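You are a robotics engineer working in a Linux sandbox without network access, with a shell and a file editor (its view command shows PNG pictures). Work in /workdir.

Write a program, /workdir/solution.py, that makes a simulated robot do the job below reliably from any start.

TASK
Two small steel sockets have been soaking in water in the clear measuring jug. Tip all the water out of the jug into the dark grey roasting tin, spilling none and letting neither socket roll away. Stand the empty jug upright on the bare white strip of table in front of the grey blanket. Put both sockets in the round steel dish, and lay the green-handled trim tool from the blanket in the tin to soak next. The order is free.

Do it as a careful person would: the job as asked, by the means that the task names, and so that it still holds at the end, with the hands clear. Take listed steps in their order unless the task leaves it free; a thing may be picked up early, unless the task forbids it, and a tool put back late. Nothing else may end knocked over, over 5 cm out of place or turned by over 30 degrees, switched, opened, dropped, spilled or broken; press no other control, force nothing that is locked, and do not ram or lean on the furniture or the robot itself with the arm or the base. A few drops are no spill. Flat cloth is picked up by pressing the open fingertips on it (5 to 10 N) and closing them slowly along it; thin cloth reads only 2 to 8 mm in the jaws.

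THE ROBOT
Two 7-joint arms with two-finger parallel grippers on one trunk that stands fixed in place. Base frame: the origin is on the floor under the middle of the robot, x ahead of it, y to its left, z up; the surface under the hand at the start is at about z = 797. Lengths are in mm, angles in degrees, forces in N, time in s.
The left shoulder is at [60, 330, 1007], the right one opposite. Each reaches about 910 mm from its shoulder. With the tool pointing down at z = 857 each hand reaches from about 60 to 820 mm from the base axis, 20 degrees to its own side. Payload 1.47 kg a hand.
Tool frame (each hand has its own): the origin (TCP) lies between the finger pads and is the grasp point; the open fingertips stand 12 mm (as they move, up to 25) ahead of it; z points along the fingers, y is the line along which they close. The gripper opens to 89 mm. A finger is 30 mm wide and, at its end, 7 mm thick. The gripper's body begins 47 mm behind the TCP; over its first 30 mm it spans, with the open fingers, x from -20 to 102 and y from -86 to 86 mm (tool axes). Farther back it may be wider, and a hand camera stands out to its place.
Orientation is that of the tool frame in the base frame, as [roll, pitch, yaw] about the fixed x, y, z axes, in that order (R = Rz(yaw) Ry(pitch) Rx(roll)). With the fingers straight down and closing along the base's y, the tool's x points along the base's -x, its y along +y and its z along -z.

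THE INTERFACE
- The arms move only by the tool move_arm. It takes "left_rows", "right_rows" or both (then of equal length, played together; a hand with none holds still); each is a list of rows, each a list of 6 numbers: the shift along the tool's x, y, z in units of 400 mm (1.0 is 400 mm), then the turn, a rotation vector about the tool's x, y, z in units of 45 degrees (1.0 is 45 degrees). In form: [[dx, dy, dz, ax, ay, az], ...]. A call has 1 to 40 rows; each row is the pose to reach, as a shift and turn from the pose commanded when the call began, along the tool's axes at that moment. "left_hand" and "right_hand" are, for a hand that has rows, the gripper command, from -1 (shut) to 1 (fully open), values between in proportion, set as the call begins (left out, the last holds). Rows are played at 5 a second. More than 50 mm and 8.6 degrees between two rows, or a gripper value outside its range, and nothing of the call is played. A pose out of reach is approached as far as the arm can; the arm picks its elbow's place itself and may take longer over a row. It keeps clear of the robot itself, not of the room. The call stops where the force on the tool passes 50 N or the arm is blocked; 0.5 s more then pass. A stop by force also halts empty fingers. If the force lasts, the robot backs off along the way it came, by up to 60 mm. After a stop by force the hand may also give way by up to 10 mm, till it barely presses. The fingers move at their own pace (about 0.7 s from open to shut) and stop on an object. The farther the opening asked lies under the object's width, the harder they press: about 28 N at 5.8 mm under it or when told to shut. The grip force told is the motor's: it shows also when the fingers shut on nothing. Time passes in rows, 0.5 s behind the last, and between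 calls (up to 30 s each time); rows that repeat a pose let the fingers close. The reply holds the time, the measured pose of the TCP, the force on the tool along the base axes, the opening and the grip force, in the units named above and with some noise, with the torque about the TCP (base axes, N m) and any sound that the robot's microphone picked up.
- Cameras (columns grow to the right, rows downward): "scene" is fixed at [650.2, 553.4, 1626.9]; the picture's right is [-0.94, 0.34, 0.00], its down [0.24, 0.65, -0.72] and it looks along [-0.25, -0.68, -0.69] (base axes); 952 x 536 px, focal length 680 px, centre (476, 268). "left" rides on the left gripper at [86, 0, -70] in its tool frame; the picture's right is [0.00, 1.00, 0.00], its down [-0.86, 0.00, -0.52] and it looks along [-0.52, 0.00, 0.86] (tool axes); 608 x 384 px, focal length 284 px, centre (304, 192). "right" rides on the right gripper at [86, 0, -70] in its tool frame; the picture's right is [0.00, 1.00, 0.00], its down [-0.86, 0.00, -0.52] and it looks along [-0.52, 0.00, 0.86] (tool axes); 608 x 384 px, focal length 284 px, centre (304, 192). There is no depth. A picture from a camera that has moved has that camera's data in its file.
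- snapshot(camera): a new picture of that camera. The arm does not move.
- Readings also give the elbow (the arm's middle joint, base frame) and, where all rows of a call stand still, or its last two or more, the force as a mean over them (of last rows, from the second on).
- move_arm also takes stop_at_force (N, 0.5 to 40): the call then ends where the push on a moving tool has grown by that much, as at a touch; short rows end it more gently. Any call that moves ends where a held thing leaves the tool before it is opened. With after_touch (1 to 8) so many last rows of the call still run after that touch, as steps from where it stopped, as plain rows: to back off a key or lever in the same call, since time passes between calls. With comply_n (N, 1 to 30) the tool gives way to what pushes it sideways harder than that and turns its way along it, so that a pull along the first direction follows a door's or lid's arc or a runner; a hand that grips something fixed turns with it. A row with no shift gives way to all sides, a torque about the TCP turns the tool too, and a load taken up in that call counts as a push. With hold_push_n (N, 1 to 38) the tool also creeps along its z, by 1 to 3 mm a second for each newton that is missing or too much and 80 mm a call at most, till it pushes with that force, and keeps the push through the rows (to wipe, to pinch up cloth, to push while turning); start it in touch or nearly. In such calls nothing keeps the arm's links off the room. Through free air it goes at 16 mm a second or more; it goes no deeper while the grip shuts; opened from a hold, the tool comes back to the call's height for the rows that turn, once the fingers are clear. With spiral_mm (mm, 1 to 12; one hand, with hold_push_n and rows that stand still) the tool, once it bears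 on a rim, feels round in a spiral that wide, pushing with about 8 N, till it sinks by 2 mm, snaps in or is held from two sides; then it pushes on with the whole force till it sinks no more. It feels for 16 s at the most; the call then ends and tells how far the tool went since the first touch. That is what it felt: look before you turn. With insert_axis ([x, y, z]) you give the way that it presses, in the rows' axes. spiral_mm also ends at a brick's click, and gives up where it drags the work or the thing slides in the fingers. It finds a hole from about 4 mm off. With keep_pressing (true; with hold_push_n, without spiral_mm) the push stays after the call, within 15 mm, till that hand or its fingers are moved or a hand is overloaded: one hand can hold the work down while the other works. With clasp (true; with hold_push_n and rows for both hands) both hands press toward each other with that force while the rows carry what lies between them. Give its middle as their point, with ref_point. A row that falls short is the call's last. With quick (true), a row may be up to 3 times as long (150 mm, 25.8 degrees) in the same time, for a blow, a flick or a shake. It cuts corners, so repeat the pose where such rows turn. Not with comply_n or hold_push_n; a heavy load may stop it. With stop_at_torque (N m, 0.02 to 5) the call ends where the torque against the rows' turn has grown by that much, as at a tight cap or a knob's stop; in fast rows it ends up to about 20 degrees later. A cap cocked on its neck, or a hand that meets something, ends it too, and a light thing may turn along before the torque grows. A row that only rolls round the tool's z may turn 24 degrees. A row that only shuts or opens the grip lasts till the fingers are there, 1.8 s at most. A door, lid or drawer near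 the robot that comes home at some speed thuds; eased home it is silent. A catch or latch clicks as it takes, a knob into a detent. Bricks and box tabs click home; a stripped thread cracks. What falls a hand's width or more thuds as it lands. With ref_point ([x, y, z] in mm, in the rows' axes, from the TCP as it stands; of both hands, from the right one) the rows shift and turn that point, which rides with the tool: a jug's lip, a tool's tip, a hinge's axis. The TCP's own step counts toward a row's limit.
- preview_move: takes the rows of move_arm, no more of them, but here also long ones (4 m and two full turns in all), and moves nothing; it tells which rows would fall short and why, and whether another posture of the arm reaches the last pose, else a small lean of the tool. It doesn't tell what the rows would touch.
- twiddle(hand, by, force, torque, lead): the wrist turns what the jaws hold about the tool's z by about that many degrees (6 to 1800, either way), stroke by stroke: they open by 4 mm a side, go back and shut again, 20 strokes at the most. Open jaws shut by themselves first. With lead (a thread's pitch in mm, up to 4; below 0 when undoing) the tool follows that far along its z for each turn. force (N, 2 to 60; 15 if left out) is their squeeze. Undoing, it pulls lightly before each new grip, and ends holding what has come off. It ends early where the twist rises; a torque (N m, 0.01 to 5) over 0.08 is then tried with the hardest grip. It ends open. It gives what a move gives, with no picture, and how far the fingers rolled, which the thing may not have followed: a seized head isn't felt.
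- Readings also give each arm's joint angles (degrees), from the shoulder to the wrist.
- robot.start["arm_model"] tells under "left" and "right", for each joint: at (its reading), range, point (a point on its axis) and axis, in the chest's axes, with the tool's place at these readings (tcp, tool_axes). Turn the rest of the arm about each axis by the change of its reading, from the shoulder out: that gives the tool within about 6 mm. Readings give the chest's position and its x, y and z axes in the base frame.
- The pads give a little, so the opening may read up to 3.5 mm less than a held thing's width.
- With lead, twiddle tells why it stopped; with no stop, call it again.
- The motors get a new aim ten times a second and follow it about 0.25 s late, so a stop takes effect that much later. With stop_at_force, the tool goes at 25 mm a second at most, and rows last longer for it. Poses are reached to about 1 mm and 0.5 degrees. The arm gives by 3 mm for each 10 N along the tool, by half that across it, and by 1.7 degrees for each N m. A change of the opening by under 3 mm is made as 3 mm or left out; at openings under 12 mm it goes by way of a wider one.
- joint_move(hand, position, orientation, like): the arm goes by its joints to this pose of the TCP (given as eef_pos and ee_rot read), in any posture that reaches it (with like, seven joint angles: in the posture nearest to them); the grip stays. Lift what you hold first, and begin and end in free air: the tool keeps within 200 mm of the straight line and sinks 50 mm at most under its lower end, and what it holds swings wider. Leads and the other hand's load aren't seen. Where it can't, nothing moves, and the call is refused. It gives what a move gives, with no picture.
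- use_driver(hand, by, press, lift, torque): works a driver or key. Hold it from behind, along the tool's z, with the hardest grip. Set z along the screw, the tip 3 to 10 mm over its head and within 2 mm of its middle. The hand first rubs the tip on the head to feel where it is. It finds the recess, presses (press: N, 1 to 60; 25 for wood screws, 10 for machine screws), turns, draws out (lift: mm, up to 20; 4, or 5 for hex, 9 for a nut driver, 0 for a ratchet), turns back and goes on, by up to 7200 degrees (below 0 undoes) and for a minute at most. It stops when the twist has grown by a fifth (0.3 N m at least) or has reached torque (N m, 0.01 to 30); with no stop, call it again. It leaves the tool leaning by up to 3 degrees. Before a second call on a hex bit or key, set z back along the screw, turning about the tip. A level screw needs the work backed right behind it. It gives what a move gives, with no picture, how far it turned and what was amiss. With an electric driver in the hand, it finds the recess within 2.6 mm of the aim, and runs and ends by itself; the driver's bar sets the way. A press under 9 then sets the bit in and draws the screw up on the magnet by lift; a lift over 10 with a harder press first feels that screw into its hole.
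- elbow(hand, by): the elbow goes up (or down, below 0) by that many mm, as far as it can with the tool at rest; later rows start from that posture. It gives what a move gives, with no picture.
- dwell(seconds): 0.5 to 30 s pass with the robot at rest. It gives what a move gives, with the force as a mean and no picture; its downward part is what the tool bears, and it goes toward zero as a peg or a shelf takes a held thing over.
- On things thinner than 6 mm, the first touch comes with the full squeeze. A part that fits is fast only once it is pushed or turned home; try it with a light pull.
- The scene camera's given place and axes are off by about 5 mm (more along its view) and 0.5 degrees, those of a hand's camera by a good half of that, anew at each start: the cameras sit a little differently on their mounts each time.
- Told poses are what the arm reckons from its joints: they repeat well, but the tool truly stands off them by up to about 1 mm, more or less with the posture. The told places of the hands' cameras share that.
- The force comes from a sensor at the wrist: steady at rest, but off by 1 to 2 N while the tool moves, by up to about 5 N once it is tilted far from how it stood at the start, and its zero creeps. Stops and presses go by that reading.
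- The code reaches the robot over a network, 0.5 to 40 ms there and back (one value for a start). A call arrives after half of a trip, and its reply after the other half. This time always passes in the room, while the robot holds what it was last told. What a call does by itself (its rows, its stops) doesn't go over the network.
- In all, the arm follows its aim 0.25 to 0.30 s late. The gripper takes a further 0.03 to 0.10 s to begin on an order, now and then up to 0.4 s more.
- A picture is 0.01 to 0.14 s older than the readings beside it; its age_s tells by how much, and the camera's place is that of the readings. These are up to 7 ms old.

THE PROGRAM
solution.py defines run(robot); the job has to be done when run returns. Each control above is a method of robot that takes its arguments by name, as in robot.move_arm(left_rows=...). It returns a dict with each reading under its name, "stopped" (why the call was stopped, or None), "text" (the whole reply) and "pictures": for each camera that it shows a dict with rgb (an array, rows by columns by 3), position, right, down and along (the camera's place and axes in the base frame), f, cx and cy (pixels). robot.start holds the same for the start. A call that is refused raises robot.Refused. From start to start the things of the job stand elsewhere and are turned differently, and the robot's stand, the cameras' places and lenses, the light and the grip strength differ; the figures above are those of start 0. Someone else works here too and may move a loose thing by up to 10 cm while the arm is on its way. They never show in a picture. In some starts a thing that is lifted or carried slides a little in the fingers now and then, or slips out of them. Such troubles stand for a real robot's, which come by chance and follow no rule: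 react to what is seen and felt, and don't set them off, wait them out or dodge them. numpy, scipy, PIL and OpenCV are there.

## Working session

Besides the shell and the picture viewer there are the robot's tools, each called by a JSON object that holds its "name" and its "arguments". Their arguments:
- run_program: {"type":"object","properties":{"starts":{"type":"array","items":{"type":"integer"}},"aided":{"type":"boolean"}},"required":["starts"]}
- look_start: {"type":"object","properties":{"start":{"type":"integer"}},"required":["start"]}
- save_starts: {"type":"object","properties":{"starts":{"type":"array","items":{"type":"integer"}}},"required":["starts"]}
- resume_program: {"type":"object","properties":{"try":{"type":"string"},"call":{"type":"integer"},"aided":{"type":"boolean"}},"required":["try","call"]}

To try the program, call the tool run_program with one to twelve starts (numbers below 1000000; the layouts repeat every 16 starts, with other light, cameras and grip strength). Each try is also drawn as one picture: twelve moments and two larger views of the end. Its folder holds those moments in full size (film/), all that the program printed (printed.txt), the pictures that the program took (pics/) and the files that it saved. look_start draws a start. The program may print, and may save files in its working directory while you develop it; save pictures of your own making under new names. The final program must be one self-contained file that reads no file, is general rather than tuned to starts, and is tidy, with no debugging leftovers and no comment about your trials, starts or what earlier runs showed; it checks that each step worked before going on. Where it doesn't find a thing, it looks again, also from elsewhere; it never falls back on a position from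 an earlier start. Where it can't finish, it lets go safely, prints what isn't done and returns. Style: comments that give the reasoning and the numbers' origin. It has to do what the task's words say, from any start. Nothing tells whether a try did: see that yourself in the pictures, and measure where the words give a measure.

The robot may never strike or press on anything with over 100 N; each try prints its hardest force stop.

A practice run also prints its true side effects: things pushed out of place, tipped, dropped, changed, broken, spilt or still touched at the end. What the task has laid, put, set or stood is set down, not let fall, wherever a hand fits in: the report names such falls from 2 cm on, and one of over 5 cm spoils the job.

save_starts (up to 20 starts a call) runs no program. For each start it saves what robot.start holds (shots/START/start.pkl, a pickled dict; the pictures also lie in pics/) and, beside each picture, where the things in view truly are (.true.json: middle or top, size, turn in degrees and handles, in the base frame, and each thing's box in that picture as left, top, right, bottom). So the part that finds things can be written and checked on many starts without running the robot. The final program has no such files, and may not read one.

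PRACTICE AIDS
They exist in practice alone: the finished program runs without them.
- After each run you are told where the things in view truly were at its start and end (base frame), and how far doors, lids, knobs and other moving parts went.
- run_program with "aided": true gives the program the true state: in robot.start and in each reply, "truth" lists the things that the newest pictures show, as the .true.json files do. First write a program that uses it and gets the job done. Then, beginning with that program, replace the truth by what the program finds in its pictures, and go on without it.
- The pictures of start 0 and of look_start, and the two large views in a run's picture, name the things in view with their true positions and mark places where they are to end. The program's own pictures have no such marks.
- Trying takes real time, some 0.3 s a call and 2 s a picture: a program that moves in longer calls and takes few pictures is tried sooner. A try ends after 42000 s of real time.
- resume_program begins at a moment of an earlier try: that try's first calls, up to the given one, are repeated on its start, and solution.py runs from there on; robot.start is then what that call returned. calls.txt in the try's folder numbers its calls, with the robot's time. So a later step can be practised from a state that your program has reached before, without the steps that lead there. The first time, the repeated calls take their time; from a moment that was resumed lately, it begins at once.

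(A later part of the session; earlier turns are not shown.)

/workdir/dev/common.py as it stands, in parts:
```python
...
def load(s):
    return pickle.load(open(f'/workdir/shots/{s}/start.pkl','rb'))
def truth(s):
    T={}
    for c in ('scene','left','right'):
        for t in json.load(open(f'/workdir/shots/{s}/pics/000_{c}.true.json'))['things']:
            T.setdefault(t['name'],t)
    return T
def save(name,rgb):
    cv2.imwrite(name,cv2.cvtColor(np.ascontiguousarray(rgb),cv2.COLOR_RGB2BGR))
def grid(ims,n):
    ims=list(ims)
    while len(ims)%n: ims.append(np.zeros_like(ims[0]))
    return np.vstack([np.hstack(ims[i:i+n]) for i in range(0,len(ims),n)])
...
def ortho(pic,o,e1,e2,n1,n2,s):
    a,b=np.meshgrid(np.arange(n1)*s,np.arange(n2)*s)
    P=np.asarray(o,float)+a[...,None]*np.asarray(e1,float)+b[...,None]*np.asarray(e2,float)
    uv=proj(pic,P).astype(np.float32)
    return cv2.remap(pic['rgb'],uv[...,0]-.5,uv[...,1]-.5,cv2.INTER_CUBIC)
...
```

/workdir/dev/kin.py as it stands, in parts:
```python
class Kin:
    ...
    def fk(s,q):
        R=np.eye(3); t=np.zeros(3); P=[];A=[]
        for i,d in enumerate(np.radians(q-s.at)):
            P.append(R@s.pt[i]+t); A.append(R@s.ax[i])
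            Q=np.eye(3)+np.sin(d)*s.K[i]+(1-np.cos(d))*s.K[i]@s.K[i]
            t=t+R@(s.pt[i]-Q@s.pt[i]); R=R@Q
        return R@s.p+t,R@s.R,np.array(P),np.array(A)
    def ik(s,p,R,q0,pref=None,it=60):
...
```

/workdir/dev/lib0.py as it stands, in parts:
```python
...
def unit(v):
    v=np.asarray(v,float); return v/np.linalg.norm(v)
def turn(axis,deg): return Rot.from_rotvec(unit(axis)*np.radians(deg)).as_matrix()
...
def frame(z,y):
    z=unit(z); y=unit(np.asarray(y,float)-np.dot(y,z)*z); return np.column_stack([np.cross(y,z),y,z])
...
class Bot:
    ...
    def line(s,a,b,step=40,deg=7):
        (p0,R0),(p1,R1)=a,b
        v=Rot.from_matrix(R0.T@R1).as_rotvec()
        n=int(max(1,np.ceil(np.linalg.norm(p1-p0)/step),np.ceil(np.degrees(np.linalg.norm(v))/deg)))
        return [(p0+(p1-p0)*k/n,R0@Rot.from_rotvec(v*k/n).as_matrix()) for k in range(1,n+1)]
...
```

```bash
cd /workdir/dev; grep -v "13 mm" ../runs/005_start0/printed.txt | sed "s/'foot_top_z.*//; s/'name'://" | cut -c1-200 | head -52; python3 -c "
from common import *
R='../runs/005_start0/'
L=lambda n:pickle.load(open(R+n+'.pkl','rb'))['rgb']
save('a.png',grid([L(n) for n in ['pre','held','l60','r60','r80','r90','r100','l90','end']],3))
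"
```

```text
 t 4.2 [379.4, -410.4, 1071.0] [178.0, 24.2, -88.4] F [0.2, -0.6, 1.5] T [-0.03, 0.02, 0.01] w 88.7 g 0.1 q [-86.2, -29.2, 43.7, 117.8, 33.9, 104.3, 40.8] []
 t 8.3 [450.1, 92.2, 996.9] [-179.9, 0.0, -0.2] F [0.1, -0.1, 0.3] T [0.01, 0.03, 0.0] w 88.7 g 0.0 q [38.7, -3.4, -7.1, 115.8, -0.5, 67.7, 31.6] []
at t 13.0 [449.8, 91.8, 907.3] [179.7, 0.0, 0.3] F [0.0, 0.1, -0.1] T [-0.02, 0.0, 0.0] w 74.9 g 0.1 q [37.9, 1.5, -6.6, 125.6, 0.6, 52.7, 31.3] []
shut t 15.2 [449.9, 91.8, 907.5] [-179.7, 0.0, 0.3] F [-0.2, 0.1, 2.6] T [0.23, 0.01, 0.01] w 50.4 g 27.1 q [38.1, 1.7, -6.6, 125.2, -0.1, 53.2, 31.9] []
    { 'measuring jug', 'centre': [450.0, 153.0, 869.0], 'yaw': -89.0, 'tilt': 0, 
    { '17 mm socket', 'centre': [470.0, 147.0, 815.0], 'yaw': -89.0, 'tilt': 0, 
lift t 18.7 [450.0, 93.0, 976.3] [179.6, 0.0, -0.1] F [0.2, 0.1, -3.3] T [-0.26, 0.04, 0.0] w 50.0 g 25.4 q [37.5, -3.0, -6.2, 118.8, 0.0, 63.9, 31.1] []
    { 'measuring jug', 'centre': [450.0, 153.0, 937.0], 'yaw': -90.0, 'tilt': 2, 
    { '17 mm socket', 'centre': [470.0, 145.0, 882.0], 'yaw': -90.0, 'tilt': 2, 
th30 t 26.0 [415.7, -282.8, 1032.5] [150.1, -0.2, 28.0] F [0.8, 1.8, -2.1] T [-0.24, 0.09, -0.16] w 50.0 g 26.2 q [59.1, 24.9, 0.7, 84.7, 1.1, 40.5, 87.0] []
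    { 'measuring jug', 'centre': [400.0, -253.0, 968.0], 'yaw': -62.0, 'tilt': 31, 
    { '17 mm socket', 'centre': [411.0, -254.0, 908.0], 'yaw': -25.0, 'tilt': 31, 
th50 t 30.4 [403.7, -259.9, 1042.4] [130.0, 0.1, 28.0] F [1.2, 2.6, -1.6] T [-0.05, 0.21, -0.32] w 50.0 g 25.9 q [55.8, 13.9, 4.7, 111.6, 6.9, 4.7, 81.2] []
    { 'measuring jug', 'centre': [399.0, -252.0, 970.0], 'yaw': -62.0, 'tilt': 51, 
    { '17 mm socket', 'centre': [412.0, -273.0, 914.0], 'yaw': -36.0, 'tilt': 51, 
th60 t 33.8 [395.8, -245.2, 989.3] [119.9, 0.0, 28.0] F [1.5, 3.1, -1.5] T [0.06, 0.26, -0.43] w 50.0 g 25.9 q [41.6, 19.4, 21.2, 123.4, 8.5, -22.0, 76.0] []
    { 'measuring jug', 'centre': [397.0, -248.0, 917.0], 'yaw': -61.0, 'tilt': 62, 
    { '17 mm socket', 'centre': [414.0, -278.0, 865.0], 'yaw': -29.0, 'tilt': 62, 
th70 t 36.9 [385.1, -226.1, 981.9] [110.3, 0.2, 28.1] F [1.7, 3.0, -1.2] T [0.21, 0.29, -0.49] w 50.0 g 25.6 q [37.2, 23.1, 24.7, 130.3, 2.4, -41.2, 78.9] []
    { 'measuring jug', 'centre': [392.0, -240.0, 911.0], 'yaw': -60.0, 'tilt': 71, 
    { '17 mm socket', 'centre': [412.0, -276.0, 866.0], 'yaw': -18.0, 'tilt': 71, 
th80 t 40.2 [375.1, -204.9, 968.8] [99.7, 0.0, 27.9] F [1.7, 3.2, -0.4] T [0.3, 0.24, -0.53] w 50.0 g 25.3 q [36.7, 31.1, 24.2, 133.7, -2.5, -62.1, 78.4] []
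    { 'measuring jug', 'centre': [387.0, -230.0, 902.0], 'yaw': -60.0, 'tilt': 82, 
    { '17 mm socket', 'centre': [393.0, -280.0, 850.0], 'yaw': -138.0, 'tilt': 86, 
th90 t 43.3 [363.0, -182.7, 972.0] [90.2, 0.0, 27.9] F [1.9, 3.0, -0.2] T [0.39, 0.21, -0.56] w 50.0 g 25.7 q [36.7, 36.9, 23.5, 135.2, -6.2, -78.0, 77.4] []
    { 'measuring jug', 'centre': [380.0, -217.0, 911.0], 'yaw': 100.0, 'tilt': 91, 
    { '17 mm socket', 'centre': [389.0, -274.0, 867.0], 'yaw': -167.0, 'tilt': 95, 
th100 t 46.6 [356.7, -172.2, 975.7] [79.9, 0.1, 27.9] F [1.8, 3.0, -0.5] T [0.45, 0.15, -0.53] w 50.0 g 25.6 q [37.8, 44.9, 22.4, 131.3, -10.3, -91.6, 75.6] []
    { 'measuring jug', 'centre': [379.0, -215.0, 923.0], 'yaw': 116.0, 'tilt': 102, 
    { '17 mm socket', 'centre': [391.0, -278.0, 889.0], 'yaw': 168.0, 'tilt': 106, 
    { '19 mm socket', 'centre': [412.0, -269.0, 884.0], 'yaw': -148.0, 'tilt': 106, 
STOP stopped in row 3 (left hand): the arm was blocked (forearm on something outside); the commanded pose is now the measured one
short left [ 354. -167.  976.] [ 355.4 -170.   975.7] 3.0 2.5
th105 t 49.3 [355.3, -169.9, 975.8] [77.4, -0.4, 28.4] F [1.7, 3.1, -0.1] T [0.42, 0.13, -0.54] w 50.0 g 25.2 q [35.1, 48.0, 25.8, 130.0, -12.2, -94.3, 71.7] []
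    { 'measuring jug', 'centre': [379.0, -214.0, 925.0], 'yaw': 118.0, 'tilt': 104, 
    { '17 mm socket', 'centre': [302.0, -114.0, 811.0], 'yaw': 45.0, 'tilt': 80, 
    { '19 mm socket', 'centre': [349.0, -73.0, 812.0], 'yaw': 71.0, 'tilt': 76, 
STOP stopped in row 2 (left hand): the arm was blocked; the commanded pose is now the measured one
short left [ 352. -162.  982.] [ 358.2 -168.9  976.5] 11.3 7.3
th110 t 51.7 [358.7, -168.4, 976.9] [77.3, -0.6, 28.7] F [1.6, 2.9, 0.0] T [0.43, 0.14, -0.51] w 50.0 g 25.5 q [33.4, 48.4, 27.4, 130.0, -12.8, -94.0, 70.4] []
    { 'measuring jug', 'centre': [383.0, -213.0, 926.0], 'yaw': 119.0, 'tilt': 104, 
    { '17 mm socket', 'centre': [302.0, -114.0, 811.0], 'yaw': 45.0, 'tilt': 80, 
    { '19 mm socket', 'centre': [349.0, -73.0, 812.0], 'yaw': 71.0, 'tilt': 76, 
STOP stopped in row 2 (left hand): the arm was blocked (forearm on something outside); the commanded pose is now the measured one
short left [ 349. -157.  988.] [ 361.4 -166.2  979.9] 17.4 11.7
th115 t 54.1 [361.8, -165.9, 980.4] [76.5, -0.9, 29.3] F [1.7, 3.1, -0.3] T [0.4, 0.11, -0.54] w 50.0 g 25.5 q [30.9, 49.2, 30.0, 130.0, -13.6, -94.2, 68.0] []
    { 'measuring jug', 'centre': [387.0, -210.0, 931.0], 'yaw': 121.0, 'tilt': 105, 
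    { '17 mm socket', 'centre': [302.0, -114.0, 811.0], 'yaw': 45.0, 'tilt': 80, 
    { '19 mm socket', 'centre': [349.0, -73.0, 812.0], 'yaw': 71.0, 'tilt': 76, 
STOP stopped in row 2 (left hand): the arm was blocked (forearm on something outside); the commanded pose is now the measured one
short left [ 346. -152.  992.] [ 364.3 -164.1  984.2] 23.0 15.8
th120 t 56.5 [364.7, -163.9, 984.3] [75.6, -1.6, 29.8] F [1.7, 2.9, -0.2] T [0.41, 0.11, -0.53] w 50.0 g 25.4 q [28.6, 50.3, 32.3, 129.7, -14.8, -94.4, 65.4] []
```

View /workdir/dev/a.png

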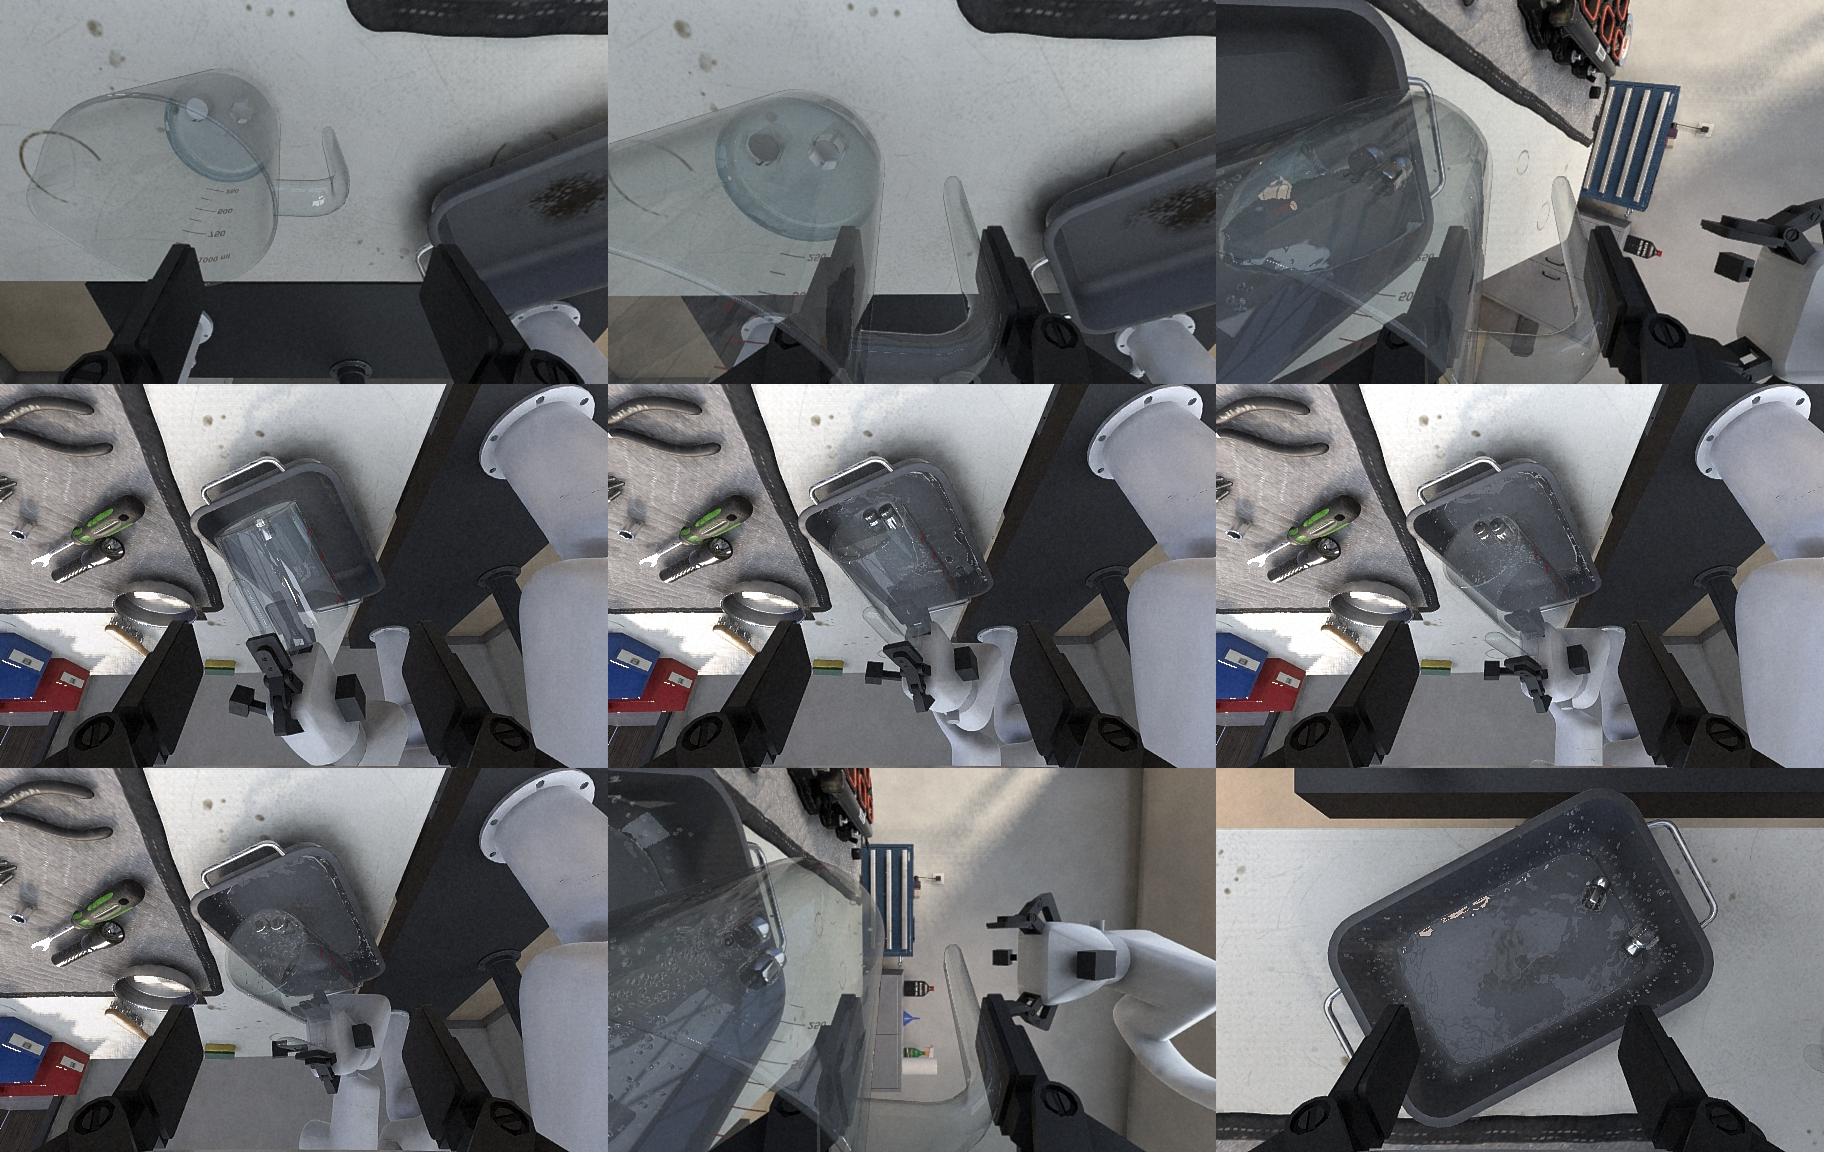

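```bash
cd /workdir/dev; cat > k3.py <<'E'
exec(open('k1.py').read().split("def path")[0])
import re
st=load(0); k=Kin(st,'left')
L=[l for l in open('../runs/005_start0/printed.txt') if re.match(r'(lift|th\d+) t',l)]
D=[[np.array(eval(x)) for x in re.findall(r'\[[^\]]+\]',l)] for l in L]
q=D[0][4]
for a,b in zip(D,D[1:9]):
    A=(a[0],Rot.from_euler('xyz',a[1],degrees=True).as_matrix());B=(b[0],Rot.from_euler('xyz',b[1],degrees=True).as_matrix())
    q=a[4]
    for p,R in Bot.line(None,A,B,10,2): q,e=k.ik(p,R,q)
    pt=k.fk(b[4])[2]
    print(np.round(q),b[4],np.round(k.fk(b[4])[0]-b[0],1),'elbow',np.round(k.fk(q)[2][3]),np.round(pt[3]),'wrist',np.round(pt[4]))
E
python3 k3.py; python3 -c "
from common import *
R='../runs/005_start0/'
p=pickle.load(open(R+'end.pkl','rb'))
s=.25
a=np.radians(-62); e1=np.array([np.cos(a),np.sin(a),0]); e2=np.array([np.sin(a),-np.cos(a),0])
c=np.array([365,-187,812.])
save('a.png',ortho(p,c-160*e1-110*e2,e1,e2,1280,880,s))
"
```

```text
[58. 25.  2. 85.  0. 40. 87.] [59.1 24.9  0.7 84.7  1.1 40.5 87. ] [-0.3 -0.2  0.2] elbow [ 149.  184. 1251.] [ 147.  183. 1251.] wrist [ 323. -118. 1209.]
[ 56.  14.   5. 112.   7.   5.  81.] [ 55.8  13.9   4.7 111.6   6.9   4.7  81.2] [ 0.1  0.2 -0.6] elbow [ 125.  227. 1279.] [ 125.  227. 1279.] wrist [ 282.  -56. 1143.]
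[ 42.  19.  21. 123.   8. -22.  77.] [ 41.6  19.4  21.2 123.4   8.5 -22.   76. ] [-0.8 -0.5 -0.1] elbow [ 155.  221. 1267.] [ 155.  220. 1267.] wrist [ 261.  -33. 1049.]
[ 37.  23.  25. 130.   2. -41.  79.] [ 37.2  23.1  24.7 130.3   2.4 -41.2  78.9] [ 0.  -0.  -0.1] elbow [ 173.  216. 1258.] [ 173.  216. 1258.] wrist [251.  -6. 997.]
[ 37.  31.  24. 134.  -3. -62.  78.] [ 36.7  31.1  24.2 133.7  -2.5 -62.1  78.4] [-0.9 -0.3 -0.5] elbow [ 201.  198. 1233.] [ 201.  198. 1233.] wrist [241.  14. 937.]
[ 37.  37.  23. 135.  -6. -78.  77.] [ 36.7  36.9  23.5 135.2  -6.2 -78.   77.4] [-0.7 -0.2 -0.6] elbow [ 219.  185. 1213.] [ 219.  185. 1212.] wrist [232.  28. 899.]
[ 38.  45.  22. 131. -10. -92.  76.] [ 37.8  44.9  22.4 131.3 -10.3 -91.6  75.6] [ 0.1 -0.1 -0. ] elbow [ 238.  166. 1180.] [ 238.  166. 1180.] wrist [232.  22. 860.]
[ 34.  48.  27. 130. -12. -93.  71.] [ 35.1  48.   25.8 130.  -12.2 -94.3  71.7] [ 0.5 -0.   0.4] elbow [ 253.  170. 1167.] [ 251.  168. 1168.] wrist [229.  17. 851.]
```

View /workdir/dev/a.png

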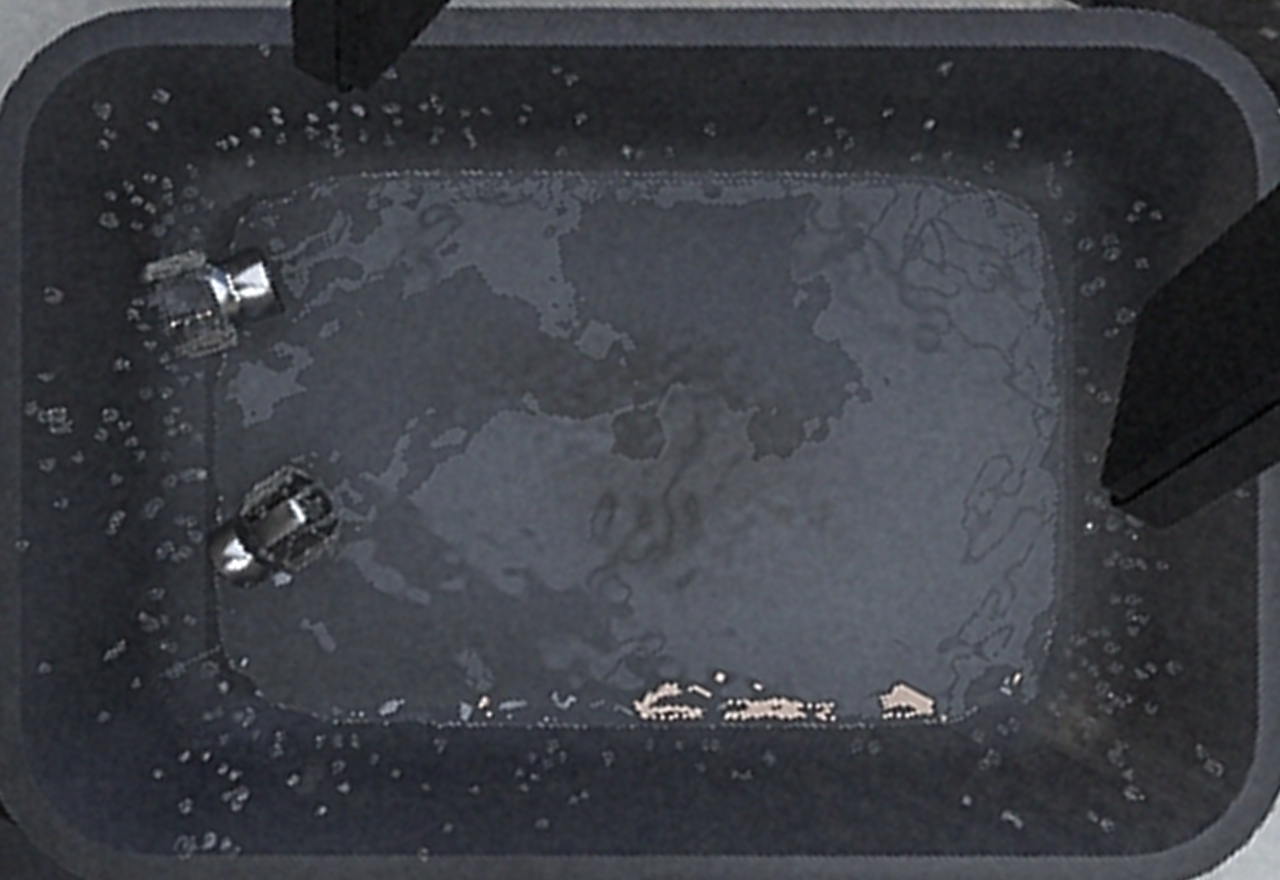

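```bash
cd /workdir/dev; cat > k4.py <<'E'
exec(open('lib0.py').read())
from common import *
import time
class Kin:
    def __init__(s,start,h):
        m=start['arm_model'][h]; s.side=1 if h=='left' else -1
        C=np.array(start['chest axes']).T; c=np.array(start['chest position'])
        s.at=np.array(m['at']); s.lo,s.hi=np.array(m['range']).T
        s.pt=np.array(m['point'])@C.T+c; s.ax=np.array([unit(a) for a in m['axis']])@C.T
        s.p=C@np.array(m['tcp'])+c; s.R=Rot.from_matrix(C@np.array(m['tool_axes']).T).as_matrix()
        s.K=[np.cross(np.eye(3),a) for a in s.ax]
    def fk(s,q):
        n=len(q); R=np.tile(np.eye(3),(n,1,1)); t=np.zeros((n,3)); P=np.empty((n,7,3));A=np.empty((n,7,3))
        d=np.radians(q-s.at)[:,:,None,None]
        for i in range(7):
            P[:,i]=R@s.pt[i]+t; A[:,i]=R@s.ax[i]
            R=R@(np.eye(3)+np.sin(d[:,i])*s.K[i]+(1-np.cos(d[:,i]))*(s.K[i]@s.K[i]))
            t=P[:,i]-R@s.pt[i]
        return R@s.p+t,R@s.R,P,A
    def solve(s,q,p,R,it):
        for k in range(it):
            a,B,P,A=s.fk(q)
            e=np.hstack([(p-a)/250,Rot.from_matrix(R@B.transpose(0,2,1)).as_rotvec()])
            J=np.concatenate([np.cross(A,a[:,None]-P)/250,A],2)
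            dq=np.degrees(J@np.linalg.solve(J.transpose(0,2,1)@J+1e-3*np.eye(6),e[...,None]))[...,0]
            q=np.clip(q+dq*np.minimum(1,25/(np.abs(dq).max(1,keepdims=True)+1e-9)),s.lo,s.hi)
        return q,np.linalg.norm(e,axis=1)*250
    def clear(s,q):
        p,R,P,A=s.fk(q)
        lim=np.minimum(q-s.lo,s.hi-q).min(1)
        lim=np.minimum(lim,q[:,3]-25)
        z=R[:,:,2]
        pts=np.stack([P[:,3],(P[:,3]+P[:,4])/2,P[:,4],p-z*250,p-z*170,p-z*90],1); rad=np.array([70,60,56,45,45,55])
        floor=np.where(pts[...,0]>150,797,740)
        cl=(pts[...,2]-rad-floor).min(1)
        for cx,cy,top,r,i0 in ((60,330*s.side,1060,70,2),(60,-330*s.side,1300,110,0),(-118,0,2000,30,0)):
            d=np.linalg.norm(np.stack([pts[...,0]-cx,pts[...,1]-cy,np.maximum(pts[...,2]-top,0)],-1),axis=-1)-rad-r
            cl=np.minimum(cl,d[:,i0:].min(1))
        return lim,cl
    def track(s,q,poses):
        lim=np.full(len(q),1e3);cl=lim.copy()
        for p,R in poses:
            q2,e=s.solve(q,p,R,4); l,c=s.clear(q2)
            lim=np.minimum(lim,np.minimum(l,50-2*np.abs(q2-q).max(1))); lim[e>2]=-100; cl=np.minimum(cl,c); q=q2
        return q,lim,cl
def jugpose(lip,az,th):
    s=np.array([np.cos(np.radians(az)),np.sin(np.radians(az)),0]); side=np.cross(Z,s)
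    Rj=turn(side,th)@np.column_stack([s,side,Z])
    return lip-Rj@np.array([70,0,145.]),Rj
def path(J,tin,az,Rg,pg,way,jaz=90):
    keys=[]
    def add(o,Rj): keys.append((o+Rj@pg,Rj@Rg))
    R0=turn(Z,jaz)
    add(J+Z*75,R0); add(J,R0); add(J+Z*75,R0)
    s=turn(Z,az)@X
    d=(az-jaz+180)%360-180
    if way: d-=360*np.sign(d)
    lip0=J+Z*220+R0@X*70; lip1=np.r_[tin[:2],797+75+145*np.cos(np.radians(30))-10]+s*40
    for f in np.linspace(0,1,8)[1:]: add(*jugpose(lip0+(lip1-lip0)*f,jaz+d*f,30*f))
    for th in list(range(40,111,10))+[118]:
        low=145*np.cos(np.radians(th))-20*np.sin(np.radians(th))
        zl=797+max(low,0)+(75 if th<45 else 22)+max(0,th-106)*3
        add(*jugpose(np.r_[tin[:2],zl]+s*np.interp(th,[90,100],[40,-30]),az,th))
    out=[keys[0]]
    for a,b in zip(keys,keys[1:]): out+=Bot.line(None,a,b,40,10)
    return out
if __name__=='__main__':
  st=load(0); rng=np.random.default_rng(0); K={h:Kin(st,h) for h in ('left','right')}
  for s in range(16):
    T=truth(s); J=np.array(T['measuring jug']['centre'])+[0,17,0]; J[2]=797; tin=np.array(T['roasting tin']['centre'])
    az0=(T['roasting tin']['yaw'])%180; out=[]
    for h,k in K.items():
        for cs in (1,-1):
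            Rg=frame(-Z,X*cs); q0=None
            for az,way in ((az0,0),(az0-180,0),(az0-180,1)):
                P=path(J,tin,az,Rg,np.array([-80,0,110.]),way)
                if q0 is None:
                    q0,e=k.solve(rng.uniform(k.lo,k.hi,(150,7)),*P[0],40); q0=q0[e<1]
                if not len(q0): continue
                q,lim,cl=k.track(q0,P); sc=np.minimum(lim,cl); i=sc.argmax()
                if sc[i]>3: out.append((round(sc[i]),h[0],cs,int(az),round(lim[i]),round(cl[i]),int((sc>5).sum()),q0[i].round().astype(int).tolist()))
    out.sort(reverse=True); print(s,tin[:2],[o[:4] for o in out],out[0][4:] if out else '')
E
time python3 k4.py
```

```text
0 [ 365. -187.] [(29, 'r', -1, 118), (28, 'r', 1, -62), (24, 'r', -1, -62), (23, 'r', 1, 118)] (29, 45, 13, [58, 20, -13, 89, 5, 72, 44])
1 [ 352. -292.] [(30, 'r', -1, 99), (27, 'r', 1, 99), (25, 'r', 1, -81), (23, 'r', -1, -81)] (30, 45, 13, [58, 13, -8, 98, 2, 69, 50])
2 [486. -90.] [(26, 'l', -1, 88), (9, 'r', -1, 88), (8, 'r', 1, 88), (8, 'r', 1, -92)] (26, 45, 17, [101, 41, -102, 114, 41, 79, -14])
3 [393. -92.] [(33, 'r', -1, 97), (32, 'r', 1, 97), (29, 'r', 1, -83), (16, 'l', -1, 97), (9, 'r', -1, -83)] (33, 45, 27, [52, 37, -8, 62, 5, 81, 44])
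4 [321. -60.] [(25, 'r', -1, 93), (23, 'r', 1, 93), (21, 'r', 1, -87), (18, 'l', -1, 93), (5, 'l', 1, 93)] (25, 45, 13, [71, 43, -34, 58, 22, 84, 43])
5 [ 299. -177.] [(26, 'r', 1, 95), (26, 'r', -1, 95), (18, 'r', 1, -85), (12, 'r', -1, -85)] (26, 45, 19, [70, 22, -19, 86, 8, 72, -131])
6 [ 314. -365.] [(27, 'r', 1, -89), (25, 'r', -1, 91), (24, 'r', -1, -89), (23, 'r', 1, 91)] (27, 45, 9, [17, 24, 38, 88, -15, 73, -123])
7 [ 404. -127.] [(31, 'r', -1, 116), (30, 'r', 1, -64), (20, 'r', -1, -64), (18, 'r', 1, 116)] (31, 45, 17, [54, 38, -12, 62, 7, 81, 44])
8 [ 375. -297.] [(31, 'r', -1, 84), (30, 'r', 1, 84), (24, 'r', 1, -96), (23, 'r', -1, -96)] (31, 45, 18, [44, 37, 5, 62, -3, 81, 48])
9 [344. -82.] [(30, 'r', -1, 84), (27, 'r', 1, 84), (21, 'l', -1, 84), (18, 'r', 1, -96)] (30, 44, 16, [-89, -46, 113, 74, 42, 86, 28])
10 [ 355. -180.] [(33, 'r', -1, 97), (32, 'r', 1, 97), (30, 'r', 1, -83), (17, 'r', -1, -83), (5, 'l', -1, 97)] (33, 45, 22, [47, 28, 4, 76, -2, 75, 52])
11 [ 333. -190.] [(26, 'r', 1, 77), (26, 'r', -1, 77), (24, 'l', -1, 77), (12, 'r', 1, -103)] (26, 45, 13, [59, 29, -11, 76, 6, 76, -133])
12 [ 469. -203.] [(35, 'r', -1, 96), (29, 'r', 1, -84), (23, 'r', -1, -84), (22, 'r', 1, 96), (16, 'l', -1, 96)] (35, 45, 20, [51, 37, -6, 62, 4, 81, 45])
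13 [ 333. -175.] [(27, 'r', 1, 88), (27, 'r', -1, 88), (20, 'r', 1, -92), (10, 'l', -1, 88), (8, 'r', -1, -92)] (27, 45, 22, [55, 20, -10, 89, 4, 71, -135])
14 [ 374. -258.] [(31, 'r', 1, 82), (31, 'r', -1, 82), (26, 'r', 1, -98), (20, 'l', -1, 82), (16, 'r', -1, -98)] (31, 45, 9, [53, 28, -4, 76, 2, 75, -131])
15 [ 371. -190.] [(33, 'r', 1, -72), (29, 'r', -1, 108), (27, 'r', -1, -72), (23, 'r', 1, 108)] (33, 45, 19, [19, 36, 47, 75, -26, 80, -115])
real	0m15.659s
user	0m15.738s
sys	0m0.052s
```

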